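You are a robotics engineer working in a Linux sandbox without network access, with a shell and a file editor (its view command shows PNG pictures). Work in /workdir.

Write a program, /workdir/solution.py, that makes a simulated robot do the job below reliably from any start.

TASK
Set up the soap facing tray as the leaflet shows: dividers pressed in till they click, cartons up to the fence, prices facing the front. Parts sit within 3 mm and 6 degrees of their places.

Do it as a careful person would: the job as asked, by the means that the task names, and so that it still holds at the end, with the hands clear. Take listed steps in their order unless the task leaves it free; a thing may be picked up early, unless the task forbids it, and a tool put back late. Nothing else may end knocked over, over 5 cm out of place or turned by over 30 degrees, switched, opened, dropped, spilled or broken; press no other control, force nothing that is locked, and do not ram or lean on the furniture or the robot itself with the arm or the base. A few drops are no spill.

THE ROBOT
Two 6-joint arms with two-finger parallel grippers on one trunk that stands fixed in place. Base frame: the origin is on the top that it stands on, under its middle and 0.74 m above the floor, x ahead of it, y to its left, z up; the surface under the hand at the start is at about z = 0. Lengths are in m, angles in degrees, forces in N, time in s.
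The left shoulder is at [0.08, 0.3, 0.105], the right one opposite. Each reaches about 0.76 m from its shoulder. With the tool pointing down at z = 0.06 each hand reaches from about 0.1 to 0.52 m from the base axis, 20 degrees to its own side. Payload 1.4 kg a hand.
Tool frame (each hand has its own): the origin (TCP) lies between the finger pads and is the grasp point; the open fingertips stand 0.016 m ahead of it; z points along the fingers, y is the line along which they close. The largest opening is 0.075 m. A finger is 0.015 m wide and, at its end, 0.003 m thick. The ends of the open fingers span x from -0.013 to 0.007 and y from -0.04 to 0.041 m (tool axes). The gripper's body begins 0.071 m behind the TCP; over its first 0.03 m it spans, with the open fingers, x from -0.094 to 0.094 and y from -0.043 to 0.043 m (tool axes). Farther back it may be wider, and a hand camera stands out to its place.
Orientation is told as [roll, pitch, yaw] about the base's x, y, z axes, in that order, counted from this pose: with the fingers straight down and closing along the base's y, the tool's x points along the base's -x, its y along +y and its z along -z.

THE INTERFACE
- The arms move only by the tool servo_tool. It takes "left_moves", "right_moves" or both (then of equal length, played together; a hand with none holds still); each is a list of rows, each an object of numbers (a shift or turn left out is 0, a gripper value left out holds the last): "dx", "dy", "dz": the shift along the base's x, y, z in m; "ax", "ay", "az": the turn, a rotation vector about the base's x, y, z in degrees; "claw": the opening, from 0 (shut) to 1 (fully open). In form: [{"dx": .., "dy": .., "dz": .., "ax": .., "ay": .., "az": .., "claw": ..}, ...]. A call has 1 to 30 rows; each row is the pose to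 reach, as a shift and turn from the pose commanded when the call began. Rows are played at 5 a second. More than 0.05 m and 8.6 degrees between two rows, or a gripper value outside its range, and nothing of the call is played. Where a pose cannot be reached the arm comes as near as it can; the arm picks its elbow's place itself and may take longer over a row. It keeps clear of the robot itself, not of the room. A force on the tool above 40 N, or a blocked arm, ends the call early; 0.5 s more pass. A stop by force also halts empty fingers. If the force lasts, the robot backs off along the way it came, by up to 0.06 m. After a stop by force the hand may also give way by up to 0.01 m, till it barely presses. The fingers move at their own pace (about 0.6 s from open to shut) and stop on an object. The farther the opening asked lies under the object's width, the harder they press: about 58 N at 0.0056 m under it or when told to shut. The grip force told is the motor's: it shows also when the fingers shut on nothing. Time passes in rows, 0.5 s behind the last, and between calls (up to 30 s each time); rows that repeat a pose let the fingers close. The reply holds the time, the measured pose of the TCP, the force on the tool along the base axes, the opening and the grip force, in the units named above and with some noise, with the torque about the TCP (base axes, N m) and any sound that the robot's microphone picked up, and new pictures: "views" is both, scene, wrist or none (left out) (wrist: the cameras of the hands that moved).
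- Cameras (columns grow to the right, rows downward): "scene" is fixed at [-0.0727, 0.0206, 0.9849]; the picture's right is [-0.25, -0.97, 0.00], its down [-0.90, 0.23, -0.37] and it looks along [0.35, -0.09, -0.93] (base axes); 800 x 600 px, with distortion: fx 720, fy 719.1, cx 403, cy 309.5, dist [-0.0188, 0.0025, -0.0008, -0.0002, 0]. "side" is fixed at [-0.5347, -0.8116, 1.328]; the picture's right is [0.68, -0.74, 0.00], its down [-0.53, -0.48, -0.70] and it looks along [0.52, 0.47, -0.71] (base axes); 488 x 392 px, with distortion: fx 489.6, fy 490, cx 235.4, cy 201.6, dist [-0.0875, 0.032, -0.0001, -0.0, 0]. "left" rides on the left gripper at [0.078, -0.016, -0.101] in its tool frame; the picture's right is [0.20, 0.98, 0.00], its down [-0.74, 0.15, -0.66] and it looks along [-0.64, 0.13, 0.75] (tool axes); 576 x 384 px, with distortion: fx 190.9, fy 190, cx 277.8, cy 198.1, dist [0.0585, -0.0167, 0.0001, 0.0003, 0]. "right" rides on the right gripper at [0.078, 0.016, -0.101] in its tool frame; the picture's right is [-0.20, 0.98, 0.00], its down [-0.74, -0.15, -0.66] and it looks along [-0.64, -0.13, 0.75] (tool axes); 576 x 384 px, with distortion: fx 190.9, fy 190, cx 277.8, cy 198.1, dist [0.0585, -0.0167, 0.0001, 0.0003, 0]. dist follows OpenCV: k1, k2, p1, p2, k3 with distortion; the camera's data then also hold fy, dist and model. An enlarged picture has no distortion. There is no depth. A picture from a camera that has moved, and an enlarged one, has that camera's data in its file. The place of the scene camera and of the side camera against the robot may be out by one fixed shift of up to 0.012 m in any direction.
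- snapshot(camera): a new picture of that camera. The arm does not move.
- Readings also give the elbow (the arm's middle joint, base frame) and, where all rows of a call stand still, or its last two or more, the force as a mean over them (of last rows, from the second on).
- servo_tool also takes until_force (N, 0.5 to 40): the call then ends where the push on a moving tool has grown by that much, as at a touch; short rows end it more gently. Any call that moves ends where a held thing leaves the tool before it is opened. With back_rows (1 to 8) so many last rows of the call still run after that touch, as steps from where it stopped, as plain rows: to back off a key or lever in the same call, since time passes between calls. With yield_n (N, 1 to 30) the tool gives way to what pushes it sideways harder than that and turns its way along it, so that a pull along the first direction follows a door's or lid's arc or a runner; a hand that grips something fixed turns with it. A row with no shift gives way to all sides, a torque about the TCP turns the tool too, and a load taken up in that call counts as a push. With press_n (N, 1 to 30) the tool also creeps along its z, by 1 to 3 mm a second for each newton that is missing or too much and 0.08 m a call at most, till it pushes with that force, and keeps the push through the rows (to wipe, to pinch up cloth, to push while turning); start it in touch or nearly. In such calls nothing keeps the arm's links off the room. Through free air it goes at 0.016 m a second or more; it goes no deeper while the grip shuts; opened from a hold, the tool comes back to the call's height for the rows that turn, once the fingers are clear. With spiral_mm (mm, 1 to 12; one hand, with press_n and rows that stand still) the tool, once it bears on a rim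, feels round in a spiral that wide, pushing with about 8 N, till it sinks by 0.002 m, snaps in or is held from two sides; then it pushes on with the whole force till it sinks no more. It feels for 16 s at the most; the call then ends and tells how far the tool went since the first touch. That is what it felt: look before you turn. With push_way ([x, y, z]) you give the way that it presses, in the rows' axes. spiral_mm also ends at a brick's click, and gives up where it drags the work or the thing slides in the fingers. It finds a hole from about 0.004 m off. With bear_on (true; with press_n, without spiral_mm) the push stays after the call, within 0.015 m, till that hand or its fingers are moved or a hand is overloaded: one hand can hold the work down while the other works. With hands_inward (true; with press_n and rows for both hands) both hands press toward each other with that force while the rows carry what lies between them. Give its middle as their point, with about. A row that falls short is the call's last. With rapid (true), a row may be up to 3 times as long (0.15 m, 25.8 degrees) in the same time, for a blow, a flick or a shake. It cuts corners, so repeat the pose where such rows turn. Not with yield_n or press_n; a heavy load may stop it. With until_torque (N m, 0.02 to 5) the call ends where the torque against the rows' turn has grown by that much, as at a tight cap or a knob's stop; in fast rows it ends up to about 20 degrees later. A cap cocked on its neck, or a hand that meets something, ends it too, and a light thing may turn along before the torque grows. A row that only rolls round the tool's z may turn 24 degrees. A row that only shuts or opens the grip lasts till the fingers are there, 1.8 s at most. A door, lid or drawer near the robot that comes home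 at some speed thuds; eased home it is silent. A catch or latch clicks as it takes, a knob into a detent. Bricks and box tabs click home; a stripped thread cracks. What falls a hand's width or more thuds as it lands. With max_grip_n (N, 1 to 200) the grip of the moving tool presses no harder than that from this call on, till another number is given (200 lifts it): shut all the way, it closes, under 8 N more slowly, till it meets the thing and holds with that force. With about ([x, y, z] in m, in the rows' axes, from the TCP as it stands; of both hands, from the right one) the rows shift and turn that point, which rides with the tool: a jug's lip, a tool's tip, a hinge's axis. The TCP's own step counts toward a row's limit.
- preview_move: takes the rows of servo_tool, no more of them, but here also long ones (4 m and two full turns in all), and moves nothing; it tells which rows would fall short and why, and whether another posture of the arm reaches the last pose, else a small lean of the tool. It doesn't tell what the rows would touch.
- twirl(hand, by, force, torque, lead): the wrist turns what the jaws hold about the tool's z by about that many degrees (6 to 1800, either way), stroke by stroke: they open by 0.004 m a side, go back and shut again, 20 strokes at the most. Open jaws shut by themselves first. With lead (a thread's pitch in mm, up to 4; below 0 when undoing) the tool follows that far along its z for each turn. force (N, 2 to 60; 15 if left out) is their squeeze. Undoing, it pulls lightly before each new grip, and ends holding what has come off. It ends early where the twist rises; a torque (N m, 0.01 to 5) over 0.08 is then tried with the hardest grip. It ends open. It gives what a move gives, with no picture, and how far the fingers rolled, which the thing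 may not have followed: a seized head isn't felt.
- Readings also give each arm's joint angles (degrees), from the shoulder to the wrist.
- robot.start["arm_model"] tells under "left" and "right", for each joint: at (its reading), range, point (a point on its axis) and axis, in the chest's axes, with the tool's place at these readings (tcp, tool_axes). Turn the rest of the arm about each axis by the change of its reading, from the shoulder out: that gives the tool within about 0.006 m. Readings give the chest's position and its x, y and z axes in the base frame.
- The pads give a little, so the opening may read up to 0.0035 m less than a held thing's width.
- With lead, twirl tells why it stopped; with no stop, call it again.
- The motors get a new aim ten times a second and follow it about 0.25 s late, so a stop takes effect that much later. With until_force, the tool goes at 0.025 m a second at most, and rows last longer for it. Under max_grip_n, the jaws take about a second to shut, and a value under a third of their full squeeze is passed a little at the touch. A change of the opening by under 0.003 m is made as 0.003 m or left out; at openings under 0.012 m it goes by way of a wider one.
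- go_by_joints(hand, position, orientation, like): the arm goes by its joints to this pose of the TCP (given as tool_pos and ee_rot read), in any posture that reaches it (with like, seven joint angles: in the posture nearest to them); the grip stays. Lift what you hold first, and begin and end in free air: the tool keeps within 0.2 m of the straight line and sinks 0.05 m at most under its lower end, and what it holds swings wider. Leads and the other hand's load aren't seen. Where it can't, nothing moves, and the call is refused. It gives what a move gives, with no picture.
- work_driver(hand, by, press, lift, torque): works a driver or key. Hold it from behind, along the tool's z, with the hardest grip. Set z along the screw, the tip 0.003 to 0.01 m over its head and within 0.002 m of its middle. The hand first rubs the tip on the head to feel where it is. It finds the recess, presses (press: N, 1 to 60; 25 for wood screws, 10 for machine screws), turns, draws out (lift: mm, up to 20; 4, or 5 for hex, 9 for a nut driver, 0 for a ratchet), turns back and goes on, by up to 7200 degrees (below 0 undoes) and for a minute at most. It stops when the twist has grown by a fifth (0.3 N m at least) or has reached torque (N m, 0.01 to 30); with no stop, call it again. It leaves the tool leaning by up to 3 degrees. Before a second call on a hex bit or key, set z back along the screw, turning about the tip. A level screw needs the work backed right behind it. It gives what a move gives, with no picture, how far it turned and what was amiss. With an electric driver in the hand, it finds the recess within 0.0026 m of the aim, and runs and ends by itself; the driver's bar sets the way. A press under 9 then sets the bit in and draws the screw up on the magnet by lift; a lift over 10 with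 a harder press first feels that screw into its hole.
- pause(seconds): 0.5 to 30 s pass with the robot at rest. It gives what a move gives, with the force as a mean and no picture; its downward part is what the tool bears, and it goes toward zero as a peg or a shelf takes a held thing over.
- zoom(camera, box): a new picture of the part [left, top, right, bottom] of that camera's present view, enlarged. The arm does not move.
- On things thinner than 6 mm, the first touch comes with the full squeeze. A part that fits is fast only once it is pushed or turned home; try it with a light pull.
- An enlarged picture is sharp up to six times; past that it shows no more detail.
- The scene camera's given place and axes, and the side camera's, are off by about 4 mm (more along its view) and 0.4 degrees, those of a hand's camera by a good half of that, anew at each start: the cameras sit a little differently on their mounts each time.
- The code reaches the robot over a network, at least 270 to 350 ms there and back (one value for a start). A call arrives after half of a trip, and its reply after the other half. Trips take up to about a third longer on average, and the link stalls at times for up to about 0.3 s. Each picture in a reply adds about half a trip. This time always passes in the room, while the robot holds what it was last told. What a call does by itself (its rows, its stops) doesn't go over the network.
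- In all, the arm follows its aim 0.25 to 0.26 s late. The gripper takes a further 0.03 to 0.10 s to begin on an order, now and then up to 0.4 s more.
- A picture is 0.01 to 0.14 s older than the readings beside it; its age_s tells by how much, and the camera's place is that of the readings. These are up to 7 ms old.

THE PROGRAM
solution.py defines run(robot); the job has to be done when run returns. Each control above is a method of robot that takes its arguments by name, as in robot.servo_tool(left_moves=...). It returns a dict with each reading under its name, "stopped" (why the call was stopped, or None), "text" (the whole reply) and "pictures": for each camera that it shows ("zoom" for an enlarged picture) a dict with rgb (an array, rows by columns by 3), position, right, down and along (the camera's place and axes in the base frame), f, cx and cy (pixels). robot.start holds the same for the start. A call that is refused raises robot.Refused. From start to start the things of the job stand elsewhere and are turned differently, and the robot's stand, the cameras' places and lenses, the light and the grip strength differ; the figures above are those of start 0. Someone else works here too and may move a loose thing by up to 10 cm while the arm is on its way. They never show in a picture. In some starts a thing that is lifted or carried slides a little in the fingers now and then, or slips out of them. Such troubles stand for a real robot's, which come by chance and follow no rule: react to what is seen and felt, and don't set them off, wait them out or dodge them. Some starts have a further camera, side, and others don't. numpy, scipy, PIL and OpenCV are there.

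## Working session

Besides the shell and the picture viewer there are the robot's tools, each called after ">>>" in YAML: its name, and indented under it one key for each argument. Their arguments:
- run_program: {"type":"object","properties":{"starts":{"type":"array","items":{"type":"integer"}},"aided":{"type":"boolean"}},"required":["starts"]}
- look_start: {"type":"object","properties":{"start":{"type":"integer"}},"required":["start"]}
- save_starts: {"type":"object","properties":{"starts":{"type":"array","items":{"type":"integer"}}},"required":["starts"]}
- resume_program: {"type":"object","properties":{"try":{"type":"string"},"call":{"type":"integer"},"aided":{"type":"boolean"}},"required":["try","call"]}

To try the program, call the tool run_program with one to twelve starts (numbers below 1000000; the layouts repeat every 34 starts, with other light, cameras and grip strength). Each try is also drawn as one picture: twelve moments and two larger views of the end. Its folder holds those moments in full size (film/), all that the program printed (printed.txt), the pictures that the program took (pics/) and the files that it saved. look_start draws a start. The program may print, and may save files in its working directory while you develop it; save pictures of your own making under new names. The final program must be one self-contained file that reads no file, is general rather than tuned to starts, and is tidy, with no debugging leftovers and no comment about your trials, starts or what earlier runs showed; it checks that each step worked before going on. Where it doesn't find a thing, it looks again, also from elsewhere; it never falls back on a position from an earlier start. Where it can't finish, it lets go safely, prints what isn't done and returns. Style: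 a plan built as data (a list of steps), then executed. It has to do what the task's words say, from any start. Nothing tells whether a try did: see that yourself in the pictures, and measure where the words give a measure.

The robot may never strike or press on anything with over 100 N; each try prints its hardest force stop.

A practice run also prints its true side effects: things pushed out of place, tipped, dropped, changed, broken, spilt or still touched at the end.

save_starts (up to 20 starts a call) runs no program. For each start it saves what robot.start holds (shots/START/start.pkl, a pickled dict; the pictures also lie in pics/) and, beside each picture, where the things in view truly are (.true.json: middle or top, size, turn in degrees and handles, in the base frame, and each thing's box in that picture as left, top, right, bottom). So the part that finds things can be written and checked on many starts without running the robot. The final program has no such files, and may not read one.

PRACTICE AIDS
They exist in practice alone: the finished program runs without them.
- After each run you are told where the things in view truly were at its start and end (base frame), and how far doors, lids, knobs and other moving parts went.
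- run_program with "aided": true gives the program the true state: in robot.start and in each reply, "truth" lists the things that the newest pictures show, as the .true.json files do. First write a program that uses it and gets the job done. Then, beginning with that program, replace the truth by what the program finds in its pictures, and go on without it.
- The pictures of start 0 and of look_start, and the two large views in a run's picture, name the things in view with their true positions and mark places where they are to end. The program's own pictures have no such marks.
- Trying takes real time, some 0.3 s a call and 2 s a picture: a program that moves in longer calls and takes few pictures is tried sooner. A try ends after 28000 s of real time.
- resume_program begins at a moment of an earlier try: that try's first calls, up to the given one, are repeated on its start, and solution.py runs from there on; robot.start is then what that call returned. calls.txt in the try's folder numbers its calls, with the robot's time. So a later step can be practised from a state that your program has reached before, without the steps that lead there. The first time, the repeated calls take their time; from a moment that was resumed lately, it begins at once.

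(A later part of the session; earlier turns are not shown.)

```bash
cd /workdir && cat src/f_world.py && cat src/m_job.py src/j_job0.py
```

```text
# ---------------------------------------------------------------- where everything is

def resting(name, *turns):
    """Poses on the table, one for each of the given turns."""
    return [moved(T, -Z * apply(T, SHAPES[name].corners)[:, 2].min()) for T in turns]


def flat_freedom(things, shift_by, turn_by, lift=0.0, tilt=0.0):
    return Freedom(things, frame(None, things[0].place), (shift_by, shift_by, lift, tilt, tilt, turn_by))


def joined(*parts):
    return Shape([Solid(apply(pose, s.corners) / MM, s.paint) for name, pose in parts for s in SHAPES[name].solids])


UPRIGHT, ON_BACK, ON_FACE = np.eye(4), turn(X, -np.pi / 2), turn(X, np.pi / 2)
HALF_TURNS = [turn(axis, np.pi) for axis in (Z, X, Y)]
SIX_SIDES = [UPRIGHT, ON_BACK, ON_FACE, turn(Y, -np.pi / 2), turn(Y, np.pi / 2), HALF_TURNS[1]]

# What comes as one: its name, the paint to look for, that paint's area from above, and its members.
GROUPS = [
    ("tray", "plate", 0.03, [("tray", UPRIGHT)]),
    ("stand", "red", 0.002, [("stand", UPRIGHT), ("fence", shift(0, 0, 0.0225))]),
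    ("rack", "wood", 0.015, [("rack", UPRIGHT)] + [("divider", shift(x * MM, 0, 0.033)) for x in RACK_SLOTS]),
    ("rail", "wood", 0.006, [("rail", UPRIGHT)])]

# The parts by paint: name, how many, and how they lie if they come loose.
LOOSE = {
    "blue": [("sled", 3, [UPRIGHT])], "white": [("divider", 4, [])], "red": [("fence", 1, [])],
    **{paint: [(f"{paint} carton", 2, [UPRIGHT]), (f"{paint} ticket", 1, [ON_BACK])] for paint in LANES}}
# The slots that take a part: the holder, and the part's middle there (mm).
SLOTS = {"divider": [("tray", (x, 3.4, 33)) for x in SOCKETS] + [("rack", (x, 0, 33)) for x in RACK_SLOTS],
         "fence": [("stand", (0, 0, 22.5))]}
# The turns after which a part has nearly the same outline, but is another way round.
MISTAKABLE = {"divider": HALF_TURNS[1:2], "fence": [], "carton": HALF_TURNS[1:2], "sled": [], "ticket": HALF_TURNS}
ASTRAY_DOUBT = np.array([3 * MM] * 3 + [5 * DEG] * 3)
TURN_DOUBT = {"tray": 0.02, "stand": 0.02, "rail": 0.02, "rack": 0.03, "fence": 0.03, "sled": 0.05, "divider": 0.05}


def empty_slots(name, things):
    """The poses that a part can have in empty slots, each with its holder."""
    slots = [(holder.pose @ shift(*np.array(at) * MM), holder) for owner, at in SLOTS.get(name, ()) for holder in things if holder.name == owner]
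    return [(pose, holder) for pose, holder in slots if all(norm(t.place - pose[:3, 3]) > 0.015 for t in things if t.name == name)]


def turn_price_up(view, ticket):
    """Turns a ticket whose label shows so that the heavy print of the price lies in the label's lower half."""
    spots = np.mgrid[-11:11.1:0.5, -5.4:-5:1, 1:6.1:0.5].reshape(3, -1).T * MM
    upper, lower = (view.colours(view.project(apply(ticket.pose, spots * (1, 1, s)))[0]).mean() for s in (1, -1))
    if unit(ticket.place - view.pose[:3, 3]) @ ticket.pose[:3, 1] > 0.5 and lower > upper:
        ticket.pose = ticket.pose @ HALF_TURNS[2]


def best_fit(view, around, part, spread):
    """Fits a part, free to shift and turn, in each way round that it might be mistaken for. Gives the best share of its edges."""
    results = []
    for flip in [UPRIGHT] + MISTAKABLE[part.kind]:
        trial = Thing(part.name, part.pose @ flip)
        for scale in (1, 0.4):
            fit = Fit([view], around + [trial], [trial], [Freedom([trial], shift(*apply(trial.pose, trial.shape.middle)), scale * spread)], 6)
        share = fit.share(trial) * min(1.0, fit.count.get(trial, 0) / 60)
        results.append((share + 0.02 * (flip is UPRIGHT) + 0.03 * (trial.pose[2, 2] > 0.9), len(results), trial.pose))
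    trace('   flips', part.name, np.round([r[0] for r in results], 2))  #DBG
    share, _, part.pose = max(results)
    if part.kind == "ticket":
        turn_price_up(view, part)
    return share


class World:
    """The things on the table, as the cameras show them."""

    def __init__(self):
        self.things, self.groups, self.suspects = [], {group[0]: group for group in GROUPS}, set()
        self.fast, self.unseen, self.forgotten, self.backdrop = [], [], [], {}

    def named(self, name):
        return [t for t in self.things if t.name == name]

    def riders(self, holder):
        """The parts that stand in a tray, rack or stand."""
        def stands_in(part):
            local = apply(inv(holder.pose), part.place)
            return (np.abs(local[:2]) < holder.shape.hi[:2]).all() and local[2] < 0.056

        return [t for t in self.things if holder.name in self.groups and t.name not in (*self.groups, "leaflet") and stands_in(t)]

    def seated(self):
        return [t for tray in self.named("tray") for t in self.riders(tray)]

    def is_fast(self, thing):
        """Whether this is a divider in a socket that has clicked."""
        return thing.kind == "divider" and any(norm((tray.pose @ seat)[:3, 3] - thing.place) < 0.01 for tray in self.named("tray") for seat in self.fast)

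    def forget(self, thing):
        """Gives up the place of a thing. A holder will be looked for with what stood in it."""
        lost = [thing] + self.riders(thing)
        if thing.name in self.groups:
            self.groups[thing.name] = *self.groups[thing.name][:3], [(t.name, inv(thing.pose) @ t.pose) for t in lost]
        self.things, self.forgotten = [t for t in self.things if t not in lost], self.forgotten + lost

    def review(self, camera, view, blockers, held):
        """Checks each thing against a view, and forgets those that are gone.

        What is on the tray, and what seems to have moved, is looked at closely."""
        seated = [t for t in self.seated() if t not in held and not self.is_fast(t)]
        close = {*self.suspects, *seated, *(self.named("tray") if seated else ())}
        self.unseen = []
        for thing in sorted(self.things, key=lambda t: t.name not in self.groups):
            if thing not in self.things or thing in held or thing.name == "leaflet" or self.is_fast(thing):
                continue
            if thing in close or not self.is_steady(view, thing, blockers):
                thing.doubt = max(0.4 * MM if thing in seated else 1.6 * MM, thing.astray * 2 * MM)
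                if not self.is_there(camera, thing, blockers):
                    trace('FORGET', thing.name)  #DBG
                    self.forget(thing)
                    self.unseen += [thing] * (thing in seated and not thing.astray)
        self.suspects = set()

    def is_there(self, camera, thing, blockers):
        """Fits a thing, with what stands in it, near its known place. The farther off it is found, the better it has to fit."""
        group = {t: t.pose for t in [thing] + self.riders(thing)}
        least = 0.25 if thing.kind in ("sled", "fence") and not thing.astray and thing in self.seated() else 0.42
        for doubt in (1, 3):
            share = self.inspect(camera, list(group), blockers, doubt)
            trace('   inspect' if thing in self.suspects or doubt > 1 else '   seated', thing.name, share and round(share, 2), np.round(gap(group[thing], thing.pose)[[0, 1, 5]] * 1000, 1), seat_error(self, thing))  #DBG
            if share is not None and share > min(0.57, least + 40 * norm(thing.place - group[thing][:3, 3])):
                return True
            for t, pose in group.items():
                t.pose = pose
            if share is None:
                return True
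        return False

    def is_steady(self, view, thing, blockers):
        """Whether a view shows the thing at its place, or at least nothing against that."""
        fit = Fit([view], self.things + blockers, [thing], [flat_freedom([thing], 0.0015, 0.015)], pitch=2.5)
        fit.undo()
        trace('   review', thing.name, round(fit.share(thing), 2), fit.count.get(thing, 0), np.round(fit.freedoms[0].change[:2] * 1000, 1)) if not fit.share(thing) > 0.5 else 0  #DBG
        return fit.count.get(thing, 0) < 25 or (fit.share(thing) > 0.45 and norm(fit.freedoms[0].change[:2]) < 0.003)

    def is_complete(self):
        return all(self.named(name) for name in (*self.groups, "leaflet")) and all(paint in self.backdrop and not self.missing(paint) for paint in LOOSE)

    def inspect(self, camera, things, blockers, doubt=1.0):
        """Fits things that move as one to an enlarged picture; gives the share of their edges that it shows, or None if they are hidden."""
        view, first = camera.close_up(corners_of(things)), things[0]
        around = [t for t in self.things if t not in things] + blockers
        fit = Fit([view], around + things, things, [flat_freedom(things, 0.003 * doubt, TURN_DOUBT.get(first.kind, 0.1))], round(8 * doubt))
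        if first.kind == "ticket" and first.pose[2, 1] < -0.7:
            turn_price_up(view, first)
        return fit.share(*things) if sum(fit.count.values()) >= 30 else None

    def find_leaflet(self, survey, blockers):
        """Finds the leaflet, which faces the robot, by its coloured drawings and then by its outline, in light or in shade."""
        shape, stack = joined(("leaflet", UPRIGHT)), survey.evidence(1.0)
        shape.middle = np.array([0.106, 0.016, 0.033])
        found = [survey.match(shape, "green", [UPRIGHT], seed, stack, np.arange(-93, -86, 3) * DEG, 0.02)
                 for seed in survey.seeds("green", 0.0005, 14)]
        pose, agree = max(found, key=lambda f: f[1], default=(None, 0))
        if agree > 0.3:
            sheets = [Thing("sheet", pose, sheet) for sheet in SHEETS]
            scores = [Fit([survey.view], self.things + blockers + [t], [t], [flat_freedom([t], 0.008, 0.04)], 8).score for t in sheets]
            trace('leaflet', round(agree, 2), np.round(scores))  #DBG
            self.things.append(Thing("leaflet", sheets[np.argmax(scores)].pose))
            survey.claim(self.things[-1])

    def find_group(self, camera, survey, blockers, name, paint, area, members):
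        shape, stack, found = joined(*members), survey.evidence(1.0), []
        for seed in survey.seeds(paint, area, 6):
            pose, agree = survey.match(shape, paint, [UPRIGHT], seed, stack, np.arange(-np.pi, 0, 6 * DEG))
            for flip in ((0, np.pi) if name == "tray" else (0,)) if agree > 0.15 else ():
                things = [Thing(n, pose @ turn(Z, flip) @ T) for n, T in members]
                fit = Fit([survey.view], self.things + things + blockers, things, [flat_freedom(things, 0.005, 0.04)], 8)
                found.append((agree + 0.7 * max(fit.share(t) for t in things[:2]), len(found), agree, things))
        found = sorted(found, reverse=True)[:3]
        found = [(agree + (self.inspect(camera, things, blockers) or 0), k, agree, things)
                 for score, k, agree, things in found if score > max(0.4, found[0][0] - 0.3)]
        trace(name, np.round([f[0] for f in found], 2))  #DBG
        SCORES.append((name, sorted([f[0] for f in found])[::-1][:1]))  #DBG
        if found and max(found)[0] > (0.55 if name == "rail" else 0.7):
            self.things += max(found)[3]
            for thing in max(found)[3]:
                survey.claim(thing)

    def find_loose(self, camera, survey, blockers, paint):
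        """Adds the best match of a missing part that lies on the table as usual; tells whether there was one."""
        stack, found = survey.evidence(0.6), []
        for seed in survey.seeds(paint, 0.001, 8):
            for name, usual in self.missing(paint):
                for rest in resting(name, *usual):
                    for half in (0, np.pi) if name == "sled" else (0,):
                        turns = half + np.arange(0, np.pi, 12 * DEG)
                        pose, agree = survey.match(SHAPES[name], paint, [rest], seed, stack, turns)
                        if agree > 0.15:
                            thing = Thing(name, pose)
                            fit = Fit([survey.view], self.things + [thing] + blockers, [thing], [flat_freedom([thing], 0.003, 0.1)], 6)
                            found.append((agree + 0.7 * fit.share(thing), len(found), agree, thing))
        found = sorted(found, reverse=True)[:4]
        trace(paint, [(f[3].kind, round(f[0], 2)) for f in found])  #DBG
        found = [(0.6 * agree + (self.inspect(camera, [thing], blockers) or 0), k, agree, thing)
                 for score, k, agree, thing in found if score > max(0.4, found[0][0] - 0.3)]
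        trace('   ', [(f[3].kind, round(f[0], 2), round(f[2], 2)) for f in found])  #DBG
        if not found or max(found)[0] < 0.75:
            return False
        SCORES.append((max(found)[3].name, [max(found)[0]]))  #DBG
        self.things.append(max(found)[3])
        survey.claim(self.things[-1])
        return True

    def distrust(self, part):
        """How much less a match counts for each time that such a part was wrongly taken to be there."""
        return 0.07 * sum(t.astray and t.name == part.name and norm(t.place - part.place) < 0.025 for t in self.forgotten)

    def find_slotted(self, camera, blockers, name):
        """Adds a missing part if it has fallen into a slot; tells whether it has."""
        for pose, holder in empty_slots(name, self.things):
            part = Thing(name, pose)
            share = best_fit(camera.close_up(holder.corners), self.things + blockers, part, 0.6 * ASTRAY_DOUBT)
            trace('slot', holder.name, round(share, 2), np.round(gap(pose, part.pose) * 1000, 1))  #DBG
            if share - self.distrust(part) > 0.68 and norm(part.place - pose[:3, 3]) < 0.012:
                part.astray = True
                self.things.append(part)
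                return True
        return False

    def find_astray(self, camera, survey, blockers, paint):
        """Adds a missing part that lies anyhow, if a patch of its paint turns out to be one; tells whether one did.

        The part has to cover paint that no known thing explains."""
        view, around, relief = survey.view, self.things + blockers, Relief(self.things)
        seen, against = survey.unexplained(paint, around)
        if camera.name == "scene":
            seen = seen * (1 - self.backdrop.get(paint, 0))
        seen, size = np.clip((seen - 0.2) / 0.65, 0, 1), 0.001 * view.f / view.pose[2, 3]
        if paint in LANES:
            near = cv2.dilate(cv2.GaussianBlur(seen, (0, 0), 2 * size), np.ones((int(40 * size) | 1,) * 2, np.uint8))
            seen = np.minimum(seen + near * survey.unexplained("white", around)[0], 1)
            seen = cv2.morphologyEx(seen, cv2.MORPH_CLOSE, np.ones((int(12 * size) | 1,) * 2, np.uint8))

        def worth(part):
            share = best_fit(camera.close_up(part.corners, 6), around, part, ASTRAY_DOUBT)
            covered = seen[outline(view, part)]
            return share - self.distrust(part) - 2 * max(0, 0.35 - covered.sum() / max(covered.size, 1))

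        dense = cv2.GaussianBlur(seen, (0, 0), (12 if paint in LANES else 25) * size)
        for _ in range(5):
            _, peak, _, seed = cv2.minMaxLoc(dense)
            cv2.circle(dense, seed, int(60 * size), 0, -1)
            found = sorted(((score / size ** 2, Thing(name, pose)) for name, _ in self.missing(paint) if peak > 0.06
                            for score, pose in likely_poses(view, seen - against, relief, name, seed)), key=lambda f: -f[0])
            fits = [(worth(part) + 0.3 * (score / found[0][0] - 1), k, part)
                    for k, (score, part) in enumerate(found[:10]) if score > max(60, 0.55 * found[0][0])]
            trace('astray', paint, seed, round(peak, 2), [round(f[0]) for f in found[:4]], [(round(float(f[0]), 2), f[2].kind, np.round(f[2].place * 1000).tolist(), np.round(f[2].pose[2, :3], 1).tolist()) for f in sorted(fits, reverse=True)[:3]])  #DBG
            if fits and max(fits)[0] > 0.52:
                part = max(fits)[2]
                relief.settle(part, view.pose[:3, 3])
                part.astray, part.doubt = True, 3 * MM
                self.things.append(part)
                survey.claim(part)
                return True
        return False

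    def missing(self, paint):
        return [(name, usual) for name, count, usual in LOOSE[paint] if len(self.named(name)) < count]

    def restore(self, test):
        """Takes back parts that could not be made out in the tray, if they have not turned up elsewhere and pass a test."""
        for part in self.unseen:
            wanted = part not in self.things and any(name == part.name for paint in LOOSE for name, _ in self.missing(paint))
            room = clearances(apply(part.pose, part_skin(part.name)), [t for t in self.things if t.astray], 0.01).min()
            if wanted and room > -4 * MM and test(part):
                trace('RESTORE', part.name)  #DBG
                self.things.append(part)

    def search(self, camera, view, blockers):
        """Looks in a camera's view for whatever has no known place."""
        survey = Survey(view, blockers + self.things + self.unseen)
        if not self.named("leaflet"):
            self.find_leaflet(survey, blockers)
        for group in self.groups.values():
            if not self.named(group[0]):
                self.find_group(camera, survey, blockers, *group)
        for paint in (paint for paint in LOOSE if paint not in self.backdrop or camera.name != "scene"):
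            while self.missing(paint) and self.find_loose(camera, survey, blockers, paint):
                pass
        for name in (name for paint in LOOSE for name, _ in self.missing(paint) if all(part.name != name for part in self.unseen)):
            self.find_slotted(camera, blockers, name)
        for paint in sorted(LOOSE, key=lambda paint: sum(part.name in dict(self.missing(paint)) for part in self.unseen) >= len(self.missing(paint))):
            while self.missing(paint) and self.find_astray(camera, survey, blockers, paint):
                self.restore(lambda part: self.is_there(camera, part, blockers))
        self.restore(lambda part: True)
        return survey

    def note_backdrop(self, survey):
        """What shows of a paint when all its parts have first been found is no part of the kit."""
        for paint in (paint for paint in LOOSE if paint not in self.backdrop and not self.missing(paint)):
            self.backdrop[paint] = cv2.dilate(survey.maps[paint] * survey.open, np.ones((3, 3), np.uint8)).clip(0, 1)

# ---------------------------------------------------------------- the job

class Job(Hands):
    """Works through a plan. Whether a step is done is judged anew from what the cameras show after every move."""

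    TRIES, REFITS, TOLERANCE = 12, 3, 3 * MM

    def __init__(self, robot):
        super().__init__(robot)
        self.steps, self.done, self.tries, self.refits = [], {}, Counter(), Counter()

    def seat(self, step):
        return self.tray.pose @ shift(*np.array(step[1]) * MM)

    def occupant(self, step):
        """The part that stands at the step's place, well or badly."""
        near = [t for t in self.world.named(step[0]) if norm(t.place[:2] - self.seat(step)[:2, 3]) < 0.015]
        return near[0] if near else None

    def misfit(self, step):
        """How far the step's part is off its place; infinite if it is not in its seat."""
        part = self.occupant(step) if self.world.named("tray") else None
        if part is None or part.astray or any(arm.load is part for arm in self.arms):
            return np.inf
        if part.kind == "divider" and self.world.is_fast(part):
            return 0.0
        seats = [self.seat(step) @ T for T in [UPRIGHT] + ALIKE[part.kind]]
        off = min((strays(part, seat) for seat in seats if is_near(part.pose, seat)), default=np.inf)
        return max(off, 0.01) if part.kind == "divider" else off

    def is_done(self, step):
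        """A part has to come well within its tolerance; after that it is left alone unless it gets near the limit."""
        self.done[step] = self.misfit(step) < self.TOLERANCE - (0.5 if self.done.get(step) else 1.2) * MM
        return self.done[step]

    def check_seating(self, step):
        """A part that has just been put in, but does not show where its guides would hold it, must be sitting on them."""
        part = self.occupant(step) if self.misfit(step) < np.inf and not self.done.get(step) else None
        if part and not self.world.is_fast(part) and off_guides(part.kind, part.pose, self.seat(step)) > 2.6 * MM:
            trace('ON GUIDES', part.name, off_guides(part.kind, part.pose, self.seat(step)))  #DBG
            part.astray, part.doubt = True, 3 * MM

    def next_step(self):
        """The first step that is not done, leaving out those whose part is in its seat and cannot be bettered."""
        return next((step for step in self.steps if not self.is_done(step)
                     and (self.misfit(step) == np.inf or self.refits[step] < self.REFITS)), None)

    def route(self, step):
        """The legs that bring the step nearer to being done. What has fallen on the tray goes first."""
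        self.look_for("tray")
        placed = [self.occupant(other) for other in self.steps if other != step and self.misfit(other) < 0.01]
        self.look_for(step[0], 1 + sum(part.name == step[0] for part in placed))
        loose = [t for t in self.world.things if t.kind in HOLDS and t not in placed]
        held = [arm.load for arm in self.arms if arm.load]
        fallen = [t for t in self.world.seated() if t.astray and t in loose]
        parts = held or fallen + [t for t in loose if t.name == step[0] and self.occupant(step) in (None, t) and t not in fallen]
        planners = [Planner(self.arms, self.world.things, self.clutter, self.tried, part, self.seat(step), eager) for part in parts for eager in (False, True)]
        for planner in sorted(planners, key=lambda p: (p.part not in fallen, p.eager, p.eager or p.direct[0], norm(p.part.place - self.seat(step)[:3, 3]))):
            price, legs = planner.route(loose) if planner.part.name == step[0] else planner.put_away()
            if legs:
                trace('route', round(price, 1), legs[0].part.name, np.round(legs[0].part.place, 3), [(leg.arm.side, np.round(leg.tool[:3, 1:], 2).T.tolist()) for leg in legs], 'last' if legs[-1].is_last else np.round(legs[-1].to[:3, 3], 3), 'in place' * legs[0].in_place, 'EAGER' * planner.eager)  #DBG
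                return legs
        self.world.suspects.update(parts)
        raise Trouble(f"no hand can bring the {step[0]} to its place")

    def regroup(self):
        """Clears the view and looks at the table."""
        for _ in range(3):
            try:
                self.withdraw()
                return self.survey()
            except Trouble as trouble:
                trace('TROUBLE', trouble)  #DBG
                print(f"While drawing back: {trouble}.")
        raise Trouble("the hands cannot get clear")

    def farthest_first(self, stage):
        """Of parts that are alike, the one with the longest way goes first: it has the choice, and empty slots to rest in."""
        parts = self.world.named(stage[0][0])
        if not parts or any(step[0] != stage[0][0] for step in stage):
            return stage
        return sorted(stage, key=lambda step: -sum(norm(t.place - self.seat(step)[:3, 3]) for t in parts))

    def work_through(self, plan):
        self.regroup()
        for stage in plan:
            self.steps += self.farthest_first(stage)
            while step := self.next_step():
                self.tries[step] += 1
                self.refits[step] += self.misfit(step) < np.inf
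                trace('=====', step, self.tries[step], round(_tm.time() - _T0))  #DBG
                save_state(self)  #DBG
                if self.tries[step] > self.TRIES:
                    raise Trouble(f"the {step[0]} cannot be brought to its place")
                try:
                    self.go(self.route(step))
                except Trouble as trouble:
                    trace('TROUBLE', trouble)  #DBG
                    print(f"At the {step[0]}: {trouble}.")
                self.regroup()
                self.check_seating(step)

    def finish(self):
        """Sets down whatever is still held, and takes the hands clear."""
        for _ in range(3):
            try:
                self.withdraw()
                for part in [arm.load for arm in self.arms if arm.load]:
                    legs = Planner(self.arms, self.world.things, self.clutter, self.tried, part, part.pose).put_away()[1]
                    if legs:
                        self.go(legs)
                        self.withdraw()
                return
            except Trouble as trouble:
                print(f"While finishing: {trouble}.")


def run(robot):
    job = Job(robot)
    try:
        job.begin()
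        job.work_through(PLAN)
    except Trouble as trouble:
        print(f"Giving up: {trouble}.")
    job.finish()
    for step in (step for stage in PLAN for step in stage if job.misfit(step) > Job.TOLERANCE):
        print(f"Not done: the {step[0]} at {step[1]} mm on the tray.")

# ---------------------------------------------------------------- the plan

# The leaflet's steps in their order. Each lists its parts, with the place of each one's middle on the tray (mm).
PLAN = [
    [("divider", (x, 3.4, 33)) for x in SOCKETS],
    [("sled", (x, -21, 37)) for x in LANES.values()],
    [("fence", (0, FENCE_Y, 27.5))],
    [(f"{paint} ticket", (x, FENCE_Y, 40)) for paint, x in LANES.items()],
    [(f"{paint} carton", (x, -28, 50)) for paint, x in LANES.items()],
    [(f"{paint} carton", (x, 3.4, 50)) for paint, x in LANES.items()]]
```

```bash
cd /workdir && cat src/k_rig.py && cat dev/ed.py
```

```text
# ---------------------------------------------------------------- seeing and getting about

class Rig:
    """The two arms and the cameras, with what they know of the table."""

    GRIP_DOUBT = np.array([1.1 * MM, 0.4 * MM, 0.9 * MM, 0.4 * DEG, 0.9 * DEG, 0.4 * DEG])
    SLIP_DOUBT = np.array([4 * MM, 0.3 * MM, 4 * MM, 0.3 * DEG, 6 * DEG, 0.3 * DEG])

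    def __init__(self, robot):
        self.robot, self.world, self.clutter, self.clicked = robot, World(), Clutter(), False
        self.visits = Counter()
        self.arms = [Arm(self.call, robot.start, side) for side in ("left", "right")]
        self.scene = Camera(self.call, "scene", robot.start["pictures"]["scene"], lambda view: self.eye.pose)
        self.eye = Thing("eye", self.scene.whole.given, FIXTURES[0].shape)

    def call(self, name, **arguments):
        try:
            reply = getattr(self.robot, name)(**arguments)
        except self.robot.Refused as refusal:
            raise Trouble(f"{name} was refused: {refusal}") from refusal
        logcall(name, arguments, reply)  #DBG
        self.clicked |= any(sound in reply["text"].partition("heard:")[2] for sound in ("snap", "click"))
        for arm in self.arms:
            arm.read(reply)
        return reply

    @property
    def tray(self):
        return self.world.named("tray")[0]

    def other(self, arm):
        return self.arms[arm is self.arms[0]]

    def bodies(self):
        """The robot's own parts as things. Loads are brought to where their hands are."""
        for arm in self.arms:
            if arm.load:
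                arm.load.pose = arm.pose @ arm.grip
        return [thing for arm in self.arms for thing in arm.body()]

    # -- moving

    def mover(self, arm, opening=None):
        self.bodies()
        things = [t for t in self.world.things if t is not arm.load] + self.other(arm).body()
        return Mover(arm, things, max(arm.opening, opening or 0), arm.load, arm.grip)

    def swing(self, arm, q, opening=None):
        if np.abs(q - arm.q).max() > 1.5 * DEG or opening is not None:
            arm.follow(np.linspace(arm.q, q, 12), opening=opening)

    def rise(self, arm):
        """Takes the hand up to where it can travel."""
        q = self.mover(arm).raised(arm.q)
        if q is None:
            raise Trouble(f"the {arm.side} hand finds no way up")
        self.swing(arm, q)
        if not arm.in_step:
            arm.jump(q)

    def back_off(self, arm):
        """Takes a hand straight out of a tight place: upwards or, if it is empty, along its fingers."""
        mover, options = self.mover(arm), []
        for way in [Z] + [-arm.pose[:3, 2]] * (arm.load is None):
            poses = np.array([moved(arm.pose, way * d) for d in np.arange(0, 0.091, 0.01)])
            q, margin = arm.joints(poses)
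            room = mover.room(q[:1 + np.cumprod(margin[1:] > -DEG).sum()])
            last = min([*np.flatnonzero(room > 0.008), len(room) - 1])
            options.append((room[:last + 1].min() + min(room[last], 0.008) + 0.001 * way[2], last, poses[last]))
        _, last, pose = max(options, key=lambda option: option[0])
        if last:
            arm.line(pose, free=False)

    def travel(self, arm, q, opening=None):
        """Goes up and across to a high posture."""
        self.rise(arm)
        for posture in self.mover(arm, opening).way(arm.q, q):
            self.swing(arm, posture, opening)

    def come_over(self, arm, T, opening=None):
        """Travels to high above a pose."""
        q, margin = arm.joints(T)
        q = self.mover(arm, opening).raised(q) if margin > 0 else None
        if q is None:
            raise Trouble(f"the {arm.side} hand cannot come over its goal")
        self.travel(arm, q, opening)

    def come_down(self, arm, T):
        q, margin = arm.joints(T)
        if margin < -DEG or not self.mover(arm).is_clear(arm.q, q, spare=4 * MM):
            raise Trouble(f"the {arm.side} hand has no free way down")
        self.swing(arm, q)

    def rest_posture(self, arm):
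        """Out of the scene camera's way; but a load stays over the table."""
        foot, swing = arm.chain.points[0] * (1, 1, 0), (30 if arm.load else 105) * DEG * arm.sign
        return arm.chain.solve(shift(*foot) @ turn(Z, swing) @ frame(rot(-30 * DEG * Y) @ TOOL_DOWN, (0.25, 0, 0.25)))

    def park(self, arm):
        if not arm.parked:
            self.travel(arm, self.rest_posture(arm))
            arm.parked = True

    # -- the hand cameras

    def look(self, arm, target=None, doubt=None, zoom=2.2):
        """Learns from a hand picture where the hand and its load are; and the target, if its place has a doubt.

        Tells whether the picture shows the load and the target."""
        save_case(self, arm, target, doubt, zoom)  #DBG
        cover, grip = arm.offset.expect(arm.q), arm.grip
        self.bodies()
        held, targets = [arm.load] * bool(arm.load), [target] * bool(target)
        spots = corners_of(held + targets)
        near = np.linalg.norm(spots - arm.pose[:3, 3], axis=1)
        spots = spots[near < near.min() + 0.11]
        view = arm.camera.close_up(np.vstack([spots + d for d in (-0.008, 0.008)]), zoom, anew=True)
        arm.grip = arm.first_grip
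        hand = self.bodies()[2 * self.arms.index(arm)]
        things = self.world.things + [hand] + self.other(arm).body()
        marks = [t for t in self.world.things if t not in (*held, target, self.other(arm).load) and t.name != "leaflet"
                 and view.inside(view.project(t.corners)[0]).mean() > (0.1 if t.name == "tray" else 0.3)]
        marks = sorted(marks, key=lambda t: (t.name != "tray", norm(t.place - hand.place)))[:4]
        freedoms = [flat_freedom([t], t.doubt, t.doubt / norm(t.shape.hi[:2]), 0.3 * MM) for t in marks if t.name != "tray"]
        freedoms += [Freedom(targets, shift(*target.place), doubt)] if doubt is not None else []
        freedoms += [Freedom(held, hand.pose, self.SLIP_DOUBT if arm.unsure else self.GRIP_DOUBT)] if held else []
        freedoms += [Freedom([view, hand] + held, shift(*hand.place), cover)]
        fit = Fit([view], things, marks + targets + held, freedoms, tries=10)
        shares = [best_fit(view, [t for t in things if t is not target], target, ASTRAY_DOUBT) if t.astray else fit.share(t) for t in targets]
        shares += [self.check_grip(arm, view, things, hand, fit.share(t)) for t in held]
        loglook(self, arm, view, things, fit, min(shares) > 0.4)  #DBG
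        if min(shares) <= 0.4:
            fit.undo()
            arm.grip = grip
            return False
        for t in marks:
            t.pose = fit.before.get(t, t.pose)
        if doubt is not None:
            target.doubt = min(target.doubt, 0.8 * MM)
        arm.offset.learn(hand.pose, fit.doubt(freedoms[-1]))
        if held:
            arm.grip = inv(hand.pose) @ arm.load.pose
        return True

    def check_grip(self, arm, view, things, hand, share):
        """Takes a new grip for true if the load has clearly slid in the fingers. Gives the share of its edges that show."""
        for wider in (1, 3):
            fit = Fit([view], things, [arm.load], [Freedom([arm.load], hand.pose, wider * self.SLIP_DOUBT)], tries=12 * wider)
            trace('   slip?', round(share, 2), round(fit.share(arm.load), 2), np.round(fit.freedoms[0].change * (1e3, 1e3, 1e3, 57, 57, 57), 1))  #DBG
            if fit.share(arm.load) > max(share + 0.15, 0.55) and wider * norm(fit.freedoms[0].value) > 0.4:
                trace('SLID')  #DBG
                arm.first_grip = inv(hand.pose) @ arm.load.pose
                return fit.share(arm.load)
            fit.undo()
            if share > 0.5:
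                break
        return share

    def must_see(self, arm, target=None, doubt=None):
        """Looks, and once more with a wider view and wider doubts if it has to."""
        if not (self.look(arm, target, doubt) or self.look(arm, target, None if doubt is None else 10 * doubt, zoom=1.4)):
            self.world.suspects.add(target)
            names = " and the ".join(t.name for t in (arm.load, target) if t)
            raise Trouble(f"the {arm.side} camera does not show the {names} as expected")

    def fit_mount(self, arm, views):
        """Finds how the camera sits on the hand, from the outline of the open fingers."""
        fingers = Thing("fingers", shift(0, 0, 1), Shape([s for side in SIDES for s in finger_solids(side, arm.opening, 0)]))
        for view in views:
            view.pose = fingers.pose @ arm.given_mount
        fit = Fit(views, [fingers], [fingers], [Freedom(views, views[0].pose, [2 * MM] * 3 + [0.25 * DEG] * 3)], tries=10)
        trace('mount', arm.side, round(fit.share(fingers), 2), np.round(gap(arm.given_mount, inv(fingers.pose) @ views[0].pose) * 1000, 1))  #DBG
        if fit.share(fingers) > 0.3:
            arm.mount = inv(fingers.pose) @ views[0].pose

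    # -- the scene camera

    def level(self):
        """Finds the scene camera's height and tilt from the sizes that known things have in its pictures."""
        views = [view for _, _, view in self.scene.kept]
        things = [t for t in self.world.things if t.name != "leaflet"]
        freedoms = [flat_freedom([t], 0.004, 0.01) for t in things]
        tilt = Freedom(views + [self.eye], shift(*self.tray.place), (0, 0, 0.012, 0.5 * DEG, 0.5 * DEG, 0))
        for _ in range(2):
            Fit(views, self.world.things + self.bodies(), things, freedoms + [tilt], pitch=8, reach=5)
            trace('level', np.round(tilt.change * 1000, 1))  #DBG
            freedoms = [flat_freedom([t], 0.004, 0.01) for t in things]
            tilt = Freedom(views + [self.eye], shift(*self.tray.place), (0, 0, 0.006, 0.3 * DEG, 0.3 * DEG, 0))

    def survey(self):
        """With the arms out of the way: checks the things' places, and searches for those that have none."""
        view, bodies = self.scene.shot(), self.bodies()
        self.world.review(self.scene, view, bodies, [arm.load for arm in self.arms])
        if not self.world.is_complete():
            survey = self.world.search(self.scene, view, bodies)
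            self.world.note_backdrop(survey)
            self.clutter = Clutter(survey)

    def lookout(self, arm, place, lean, roll):
        """The posture with the hand high over a place, or as near to it as it can come."""
        out = (place - arm.chain.points[0]) * (1, 1, 0)
        place = place - unit(out) * max(0, norm(out) - 0.4)
        return arm.joints(shift(*place) @ turn(Z, heading(out)) @ turn(Y, -lean * DEG) @ turn(Z, roll * DEG) @ frame(TOOL_DOWN))[0]

    def search_below(self, arm):
        known = list(self.world.things)
        self.world.search(arm.camera, arm.camera.shot().from_above(), self.bodies())
        for thing in set(self.world.things) - set(known):
            thing.doubt = 5 * MM

    def look_for(self, name, count=1):
        """Goes from lookout to lookout until so many things of this name have been found; to each twice at the most.

        It begins near the thing's last place. The scene camera looks first: it now sees what the parked arm hid."""
        last = next((t.place for t in self.world.forgotten[::-1] if t.name == name), np.array([0.15, 0, 0]))
        while len(self.world.named(name)) < count:
            posts = [(arm, self.lookout(arm, np.array([x, y * arm.sign, 0.2]), 18, roll * arm.sign)) for (x, y, roll), arm in product(LOOKOUTS, self.arms)]
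            k = int(np.argmin([self.visits[name, k] + 0.5 * norm(apply(arm.offset.pose(q) @ arm.mount, 0.3 * Z) - last) for k, (arm, q) in enumerate(posts)]))
            if self.visits[name, k] >= 2:
                raise Trouble(f"the {name} is nowhere in sight")
            self.visits[name, k] += 1
            arm, q = posts[k]
            self.park(self.other(arm))
            self.travel(arm, q, None if arm.load else Arm.FULL)
            self.world.search(self.scene, self.scene.shot(), self.bodies())
            if len(self.world.named(name)) < count:
                self.search_below(arm)

    def begin(self):
        """Clears the view, finds the things, and lets each hand camera find its bearings on the tray."""
        for arm in self.arms:
            arm.jump(arm.chain.solve(moved(arm.pose, (-0.04, 0, 0.09, 0, -25 * DEG, 0))))
            self.fit_mount(arm, [arm.camera.close_up(apply(arm.pose, FINGERTIPS), anew=True)])
            self.swing(arm, self.rest_posture(arm))
            arm.parked = True
        self.survey()
        self.look_for("tray")
        self.level()
        for arm in self.arms:
            self.park(self.other(arm))
            for ahead, aside, height, lean, roll in BEARINGS:
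                self.travel(arm, self.lookout(arm, self.tray.place + (ahead, aside * arm.sign, height), lean, roll), Arm.FULL)
                self.look(arm, self.tray, zoom=1.3)


# Where a hand goes to search the table (x, y, roll), and to see the tray (its offsets from the tray, lean, roll).
LOOKOUTS = [(0.35, 0.4, 0), (0.33, 0.15, 0), (0.33, 0.3, 90), (0.33, 0.3, -90), (0.22, 0.1, -100), (0.24, 0.42, 100)]
BEARINGS = [(-0.06, 0.03, 0.2, 25, 0), (-0.05, 0.07, 0.16, 20, 40), (-0.03, 0, 0.15, 25, -35)]
FINGERTIPS = np.array([[x, y, z] for x, z in ((6, 18), (-50, -32), (8, -32)) for y in (-52, 52)]) * MM
def sub(f,a,b,n=1):
    f=f if '/' in f else __import__('glob').glob(f'/workdir/src/{f}*.py')[0]
    s=open(f).read(); assert s.count(a)>=1,(f,a); open(f,'w').write(s.replace(a,b) if n==0 else s.replace(a,b,n))
def between(f,a,b,new):
    """replace from the start of a up to (not including) b"""
    f=f if '/' in f else __import__('glob').glob(f'/workdir/src/{f}*.py')[0]
    s=open(f).read(); i=s.index(a); j=len(s) if b is None else s.index(b,i+1); open(f,'w').write(s[:i]+new+s[j:])
```

```bash
cd /workdir && cat src/l_skill.py
```

```text
# ---------------------------------------------------------------- handling parts

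# For each kind: the grip (N); the heights over its seat (m) at which it meets its guides and at which it is surely
# between them; how closely it is aimed (m); and along which of its own axes its seat does not hold it.
Handling = namedtuple("Handling", "grip entry inside aim loose")
HANDLING = {"divider": Handling(200, 0.0141, 0.0092, 0.0005, (0, 0, 0)), "fence": Handling(200, 0.017, 0.0125, 0.0006, (0, 0, 0)),
            "ticket": Handling(40, 0.0153, 0.0108, 0.0005, (1, 0, 0)), "sled": Handling(200, 0.004, 0.0025, 0.0003, (0, 1, 0)),
            "carton": Handling(22, 0.0, 0.003, 0.0007, (1, 1, 0))}
# Where to aim on one try after another, in steps of twice the aim's tolerance.
SEARCH = [(0, 0), (0, 0), (1, 1), (-1, -1), (1, -1), (-1, 1), (2, 0), (-2, 0), (0, 2), (0, -2)]
# A carton comes down in the middle of the room that its lane has: how far behind its place, and how high over it (m).
LANE_DESCENT = [(0.01, 0.062), (0.007, 0.034), (0.006, 0.008)]
PINCH = np.array([[x, y, z] for x, z in ((0, 14), (-12, -10), (12, -10)) for y in (-15, 15)]) * MM


def box_corners(shape):
    return np.array([[x, y, z] for x in (shape.lo[0], shape.hi[0]) for y in (shape.lo[1], shape.hi[1]) for z in (shape.lo[2], shape.hi[2])])


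def resting_doubt(part, by):
    """The covariance of a part's shifts and turns where it rests. A plate in a slot can also lean."""
    if part.astray:
        return np.diag(np.square(ASTRAY_DOUBT * by / (4 * MM)))
    cover = np.diag(np.square([by, by, 0.3 * MM, 0.2 * DEG, 0.2 * DEG, by / 0.045]))
    if part.kind in ("divider", "fence"):
        length = part.pose[:3, np.argmax(part.shape.hi)]
        cover[3:, 3:] += np.outer(length, length) * (1.5 * DEG) ** 2
    return cover


def levelled(pose, seat, loose=(1, 1, 0)):
    """The pose as level as a seat, and off it only along the seat's loose axes."""
    d = gap(UPRIGHT, inv(seat) @ pose)
    return seat @ moved(UPRIGHT, np.r_[d[:3] * loose, 0, 0, d[5] * loose[0] * loose[1]])


def strays(part, seat):
    """How far a part is off its seat in the ways that the seat leaves to it. A degree counts as half a millimetre."""
    d = gap(UPRIGHT, inv(seat) @ part.pose)
    return max(norm(d[:3] * HANDLING[part.kind].loose), abs(d[5]) / DEG * 0.5 * MM)


def off_guides(kind, pose, seat):
    """How far a part seems to be off its seat, on the level, in the ways that the seat holds it."""
    return norm((inv(seat) @ pose)[:2, 3] * np.subtract(1, HANDLING[kind].loose[:2]))


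class Hands(Rig):
    """Takes parts, hands them over and puts them in. Grasps stay in `tried` unless they have worked."""

    def __init__(self, robot):
        super().__init__(robot)
        self.tried = []

    def close_on(self, leg):
        arm, part, arm.leg = leg.arm, leg.part, leg
        arm.set_fingers(0.0, max_grip_n=HANDLING[part.kind].grip)
        trace('closed', arm.opening, leg.width)  #DBG
        if not leg.width - 0.0035 < arm.opening < leg.width + 0.003:
            self.world.suspects.add(part)
            raise Trouble(f"the {arm.side} fingers did not close on the {part.name}")
        off = gap(np.eye(4), inv(part.pose @ leg.tool) @ arm.pose)
        arm.load, arm.unsure, part.astray = part, part.astray or self.other(arm).unsure and self.other(arm).load is part, False
        arm.grip = arm.first_grip = inv(leg.tool @ moved(np.eye(4), off * (1, 0, 1, 0, 1, 0)))

    def let_go(self, arm, pose):
        """Opens the fingers and draws them off the part, which comes to rest at this pose."""
        arm.load.pose, arm.load = pose, None
        arm.set_fingers(opened(arm.leg.width, Planner.RELEASE), max_grip_n=200)
        arm.line(moved(arm.pose, Z * (arm.leg.depth + 0.014)), free=False)

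    def leave(self, arm, pose):
        """Lets go of a part that is to be taken again, and looks where it has come to rest."""
        part = arm.load
        arm.relax()
        self.let_go(arm, moved(pose, gap(pose, arm.pose @ arm.grip) * (1, 1, 0, 0, 0, 1)))
        self.must_see(arm, part, resting_doubt(part, 1.2 * MM))

    def make_out(self, arm, part):
        """Looks at a part from high above. One that lies otherwise than was thought needs a new plan."""
        thought = part.pose
        if part.astray and not self.look(arm, part, resting_doubt(part, 1.3 * part.doubt), zoom=3):
            self.world.forget(part)
            self.search_below(arm)
            raise Trouble(f"the {part.name} does not lie as it seemed to")
        if part.astray:
            part.astray = not Relief([t for t in self.world.things if t is not part]).settle(part, arm.pose[:3, 3])
            part.doubt = 2 * MM
        self.must_see(arm, part, resting_doubt(part, 1.3 * part.doubt))
        trace('made out', part.astray, np.round(gap(thought, part.pose) * 1000, 1))  #DBG
        if norm(gap(thought, part.pose)[3:]) > 12 * DEG:
            raise Trouble(f"the {part.name} lies another way than it seemed to")

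    def take(self, leg):
        """Grasps a part where it rests, and lifts it unless it is only to be shifted."""
        arm, part = leg.arm, leg.part
        hover = max(leg.rise_in, leg.depth + 0.01)
        self.tried.append((arm, part.kind, part.pose @ leg.tool))
        self.park(self.other(arm))
        self.come_over(arm, moved(part.pose @ leg.tool, Z * hover), opened(leg.width, leg.gap))
        self.make_out(arm, part)
        self.come_down(arm, moved(part.pose @ leg.tool, Z * hover))
        self.must_see(arm, part, resting_doubt(part, 1.2 * part.doubt))
        tool = part.pose @ leg.tool
        arm.line(moved(tool, Z * (leg.depth + 0.004)))
        arm.trim(moved(tool, Z * (leg.depth + 0.004)), PINCH, np.tile((1, 1, 0.3), (len(PINCH), 1)), 0.0012)
        arm.line(tool, free=False)
        arm.trim(tool, PINCH, np.ones_like(PINCH), 0.0015, most=2, free=False)
        trace('at grasp', np.round(gap(arm.pose, tool) * 1000, 1))  #DBG
        if norm(gap(arm.pose, tool)[:3]) > 0.0045:
            raise Trouble(f"something keeps the {arm.side} fingers from the {part.name}")
        if leg.depth < 0.005:
            arm.drop(0.003)
        self.close_on(leg)
        if not leg.in_place:
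            arm.line(moved(arm.pose, Z * leg.rise_in), free=False)
        self.tried.pop()

    def hand_over(self, giving, taking):
        """Passes the part from one hand to the other in the air."""
        giver, taker, part = giving.arm, taking.arm, giving.part
        self.travel(giver, giver.joints(giving.to @ inv(giver.grip))[0])
        self.must_see(giver)
        self.tried.append((taker, part.kind, taking.to @ taking.tool))
        self.travel(taker, taker.joints(part.pose @ taking.tool @ shift(0, 0, -0.05))[0], opened(taking.width, 0.007))
        for back in (taking.depth + 0.008, 0):
            self.look_across(taker, giver)
            taker.line(part.pose @ taking.tool @ shift(0, 0, -back))
            taker.trim(part.pose @ taking.tool @ shift(0, 0, -back), PINCH, np.ones_like(PINCH), 0.001)
        self.close_on(taking)
        giver.load = None
        giver.set_fingers(opened(giving.width, 0.006), max_grip_n=200)
        giver.line(giver.pose @ shift(0, 0, -0.05))
        self.must_see(taker)
        self.tried.pop()

    def look_across(self, taker, giver):
        """Lets one hand's camera find the part that the other holds."""
        self.bodies()
        part, cover = giver.load, giver.offset.expect(giver.q)
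        giver.load = None
        try:
            self.must_see(taker, part, cover + np.diag(self.GRIP_DOUBT ** 2))
            giver.offset.learn(part.pose @ inv(giver.grip), cover / 2)
            giver.grip = inv(giver.pose) @ part.pose
        finally:
            giver.load = part

    def square(self, arm, tool, enough):
        """Trims the hand towards a pose, with most care for the tilt of its load. Tells whether that took much of a move."""
        middle, began = apply(tool, arm.grip[:3, 3]), arm.q
        keys = apply(inv(tool), middle + 0.06 * np.array([X, -X, Y, -Y]))
        arm.trim(tool, keys, np.tile((0.6, 0.6, 1), (4, 1)), enough, 4)
        return norm(arm.q - began) > 0.6 * DEG

    def aim(self, arm, pose, enough):
        """Trims the hand until a drop will bring the lower corners of its load to their places at this pose."""
        corners = box_corners(arm.load.shape)
        corners = corners[corners @ pose[2, :3] < 0]
        keys = np.vstack([corners, corners.mean(0), corners.mean(0) + 0.04 * pose[2, :3]])
        weights = np.array([(1, 1, 0)] * 4 + [(0, 0, 3), (0.25, 0.25, 0)])
        return arm.trim(pose @ inv(arm.grip), apply(arm.grip, keys), weights, enough, 8, drop=True)

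    def height(self, arm, seat):
        """How high the load is over a seat."""
        return (arm.pose @ arm.grip)[2, 3] - seat[2, 3]

    def enter(self, arm, seat, holder):
        """Gets the load between its guides. Where it lands on their rim, it is lifted and aimed anew."""
        rule = HANDLING[arm.load.kind]
        for count, aside in enumerate(SEARCH):
            mark = moved(seat @ shift(*np.multiply(aside, 2 * rule.aim), 0), Z * max(rule.entry - 0.001, 0))
            for enough in (0.0012, 0.002):
                self.must_see(arm, holder)
                if not self.square(arm, arm.over(mark @ inv(arm.grip), 0.007), enough):
                    break
            left = self.aim(arm, mark, rule.aim)
            arm.drop(self.height(arm, seat) - min(rule.inside, rule.entry) + 0.0035)
            trace('dropped', count, round(left * 1000, 2), np.round(gap(seat, arm.pose @ arm.grip) * 1000, 1), arm.force)  #DBG
            if self.height(arm, seat) > rule.entry + 0.007:
                break
            if self.height(arm, seat) > rule.inside:
                arm.push(7 if rule.entry > 0.01 else 3)
                if rule.entry > 0.01 and self.height(arm, seat) < rule.inside - 0.002:
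                    return
                arm.relax()
                trace('pushed', np.round(gap(seat, arm.pose @ arm.grip) * 1000, 1), arm.force)  #DBG
            if self.height(arm, seat) < rule.inside:
                return
            arm.drop(self.height(arm, mark) - 0.007)
        raise Trouble(f"the {arm.load.name} does not go between its guides")

    def stand_in_lane(self, arm, seat):
        """Sets a carton on its place. It would tip rather than slide, so one that is off is lifted and set down anew."""
        for _ in range(2):
            if self.height(arm, seat) < 0.004:
                arm.drop(self.height(arm, seat) - 0.007)
            self.enter(arm, seat, self.tray)
            if strays(Thing(arm.load.name, arm.pose @ arm.grip), seat) < 1.4 * MM:
                return

    def lower(self, arm, seat):
        """Takes the load down between deep guides until it rests."""
        if self.height(arm, seat) > 0.005:
            arm.line(arm.over(seat @ inv(arm.grip), 0.003), free=False)
        if any(HANDLING[arm.load.kind].loose):
            self.aim(arm, seat, 0.0008)
        arm.drop(self.height(arm, seat) + 0.0035)
        trace('down', np.round(gap(seat, arm.pose @ arm.grip) * 1000, 1), arm.force)  #DBG
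        if self.height(arm, seat) > 0.006 or off_guides(arm.load.kind, arm.pose @ arm.grip, seat) > 0.004:
            raise Trouble(f"the {arm.load.name} sticks in its guides")

    def slide(self, arm, seat):
        """Shifts the load to its place, in the ways that its seat leaves to it."""
        part, pose = arm.load, arm.pose @ arm.grip
        goal = moved(pose, np.r_[gap(levelled(pose, seat, HANDLING[part.kind].loose), seat)[:3], gap(pose, seat)[3:] * (part.kind == "carton")])
        corners = box_corners(part.shape)
        corners = corners[corners @ seat[2, :3] < 0]
        if strays(Thing(part.name, pose), seat) > 0.9 * MM:
            arm.trim(goal @ inv(arm.grip), apply(arm.grip, corners), np.tile((1, 1, 0.45), (4, 1)), 0.0008, 5, free=False)
        trace('slid', np.round(gap(UPRIGHT, inv(seat) @ pose) * 1000, 1), np.round(gap(UPRIGHT, inv(seat) @ arm.pose @ arm.grip) * 1000, 1))  #DBG

    def press(self, arm):
        """Pushes the load down harder and harder until it clicks, each time with less of the torque that was felt."""
        rest, lever, torque = arm.aim, arm.pose[:3, :3] @ arm.grip[:3, 3], np.zeros(3)
        for force in (16, 19, 21, 23, 25, 27):
            if not self.clicked:
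                arm.push(force, torque - cross(lever, Z * force), rest)
                felt = (arm.torque - cross(lever, arm.force)) * (1, 1, 0)
                trace('press', force, np.round(torque, 2), arm.force, np.round(felt, 2), np.round(arm.pose[:3, 3] * 1000, 1))  #DBG
                torque = np.clip(torque + 0.7 * felt, -0.8, 0.8)

    def bring_over(self, leg):
        """Carries the load to just above its guides; gives its seat."""
        arm, holder, local = leg.arm, leg.holder, inv(leg.holder.pose) @ leg.to
        way = LANE_DESCENT if leg.part.kind == "carton" else [(0, HANDLING[leg.part.kind].entry + 0.007)]

        def tool(behind, height):
            return holder.pose @ shift(0, behind, height) @ local @ inv(arm.grip)

        high = way[0][0], leg.rise_out + 0.004
        self.park(self.other(arm))
        self.come_over(arm, tool(*high))
        self.must_see(arm, holder, None if holder is self.tray else resting_doubt(holder, 1.5 * MM))
        self.come_down(arm, tool(*high))
        if len(way) > 1:
            self.square(arm, tool(*high), 0.0015)
        for spot in [spot for spot in way[:-1] if spot[1] < high[1]] + way[-1:]:
            arm.line(tool(*spot), 0.006)
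            miss = gap(tool(*spot) @ arm.grip, arm.pose @ arm.grip)
            trace('descent', spot, np.round(miss * 1000, 1), arm.force)  #DBG
            if miss[2] > 0.006 or norm(miss[:2]) > 0.008:
                raise Trouble(f"something is in the way of the {leg.part.name}")
        return holder.pose @ local

    def put_in(self, leg):
        """Brings the load down into its seat and lets go. A divider is pressed in if that is its last place."""
        arm, part, rule = leg.arm, leg.part, HANDLING[leg.part.kind]
        self.tried.append((arm, part.kind, leg.to @ leg.tool))
        seat = leg.to if leg.in_place else self.bring_over(leg)
        self.clicked = False
        if part.kind == "carton":
            self.stand_in_lane(arm, seat)
        elif not leg.in_place:
            self.enter(arm, seat, leg.holder)
            if rule.entry > 0.01:
                self.lower(arm, seat)
        if not leg.is_last:
            self.leave(arm, seat)
        else:
            if part.kind == "divider":
                self.press(arm)
                self.world.fast += [inv(self.tray.pose) @ seat] * self.clicked
            arm.relax()
            if any(rule.loose):
                self.slide(arm, seat)
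            self.let_go(arm, levelled(arm.pose @ arm.grip, seat, rule.loose))
            trace('RESULT', part.name, self.clicked, np.round(gap(UPRIGHT, inv(seat) @ part.pose) * 1000, 1))  #DBG
            if part.kind == "divider" and not self.clicked:
                raise Trouble("the divider has not clicked")
        self.tried.pop()

    def put_down(self, leg):
        """Sets the load down on a free spot of the table."""
        arm, hover = leg.arm, moved(leg.to, Z * leg.rise_out)
        self.tried.append((arm, leg.part.kind, leg.to @ leg.tool))
        self.come_over(arm, hover @ inv(arm.grip))
        self.look(arm)
        self.come_down(arm, hover @ inv(arm.grip))
        self.look(arm)
        arm.line(arm.over(leg.to @ inv(arm.grip), 0.005))
        arm.drop(self.height(arm, leg.to) + 0.004)
        self.leave(arm, leg.to)
        self.tried.pop()

    def go(self, legs):
        """Moves a part along a route."""
        if not legs[0].arm.load:
            self.take(legs[0])
        if len(legs) > 1:
            self.hand_over(*legs)
        (self.put_in if legs[-1].holder else self.put_down)(legs[-1])

    def withdraw(self):
        """From wherever they are, and with what they still hold, takes both hands out of the way."""
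        for arm in sorted(self.arms, key=lambda arm: arm.load is not None):
            if not arm.in_step:
                arm.relax()
            if arm.has_lost:
                print(f"The {arm.load.name} has slipped out of the {arm.side} hand.")
                self.world.forget(arm.load)
                arm.load = None
            if arm.shut and not arm.load:
                arm.set_fingers(opened(max(arm.opening, arm.leg.width), 0.005), max_grip_n=200)
            if not arm.parked:
                self.back_off(arm)
                self.park(arm)
```

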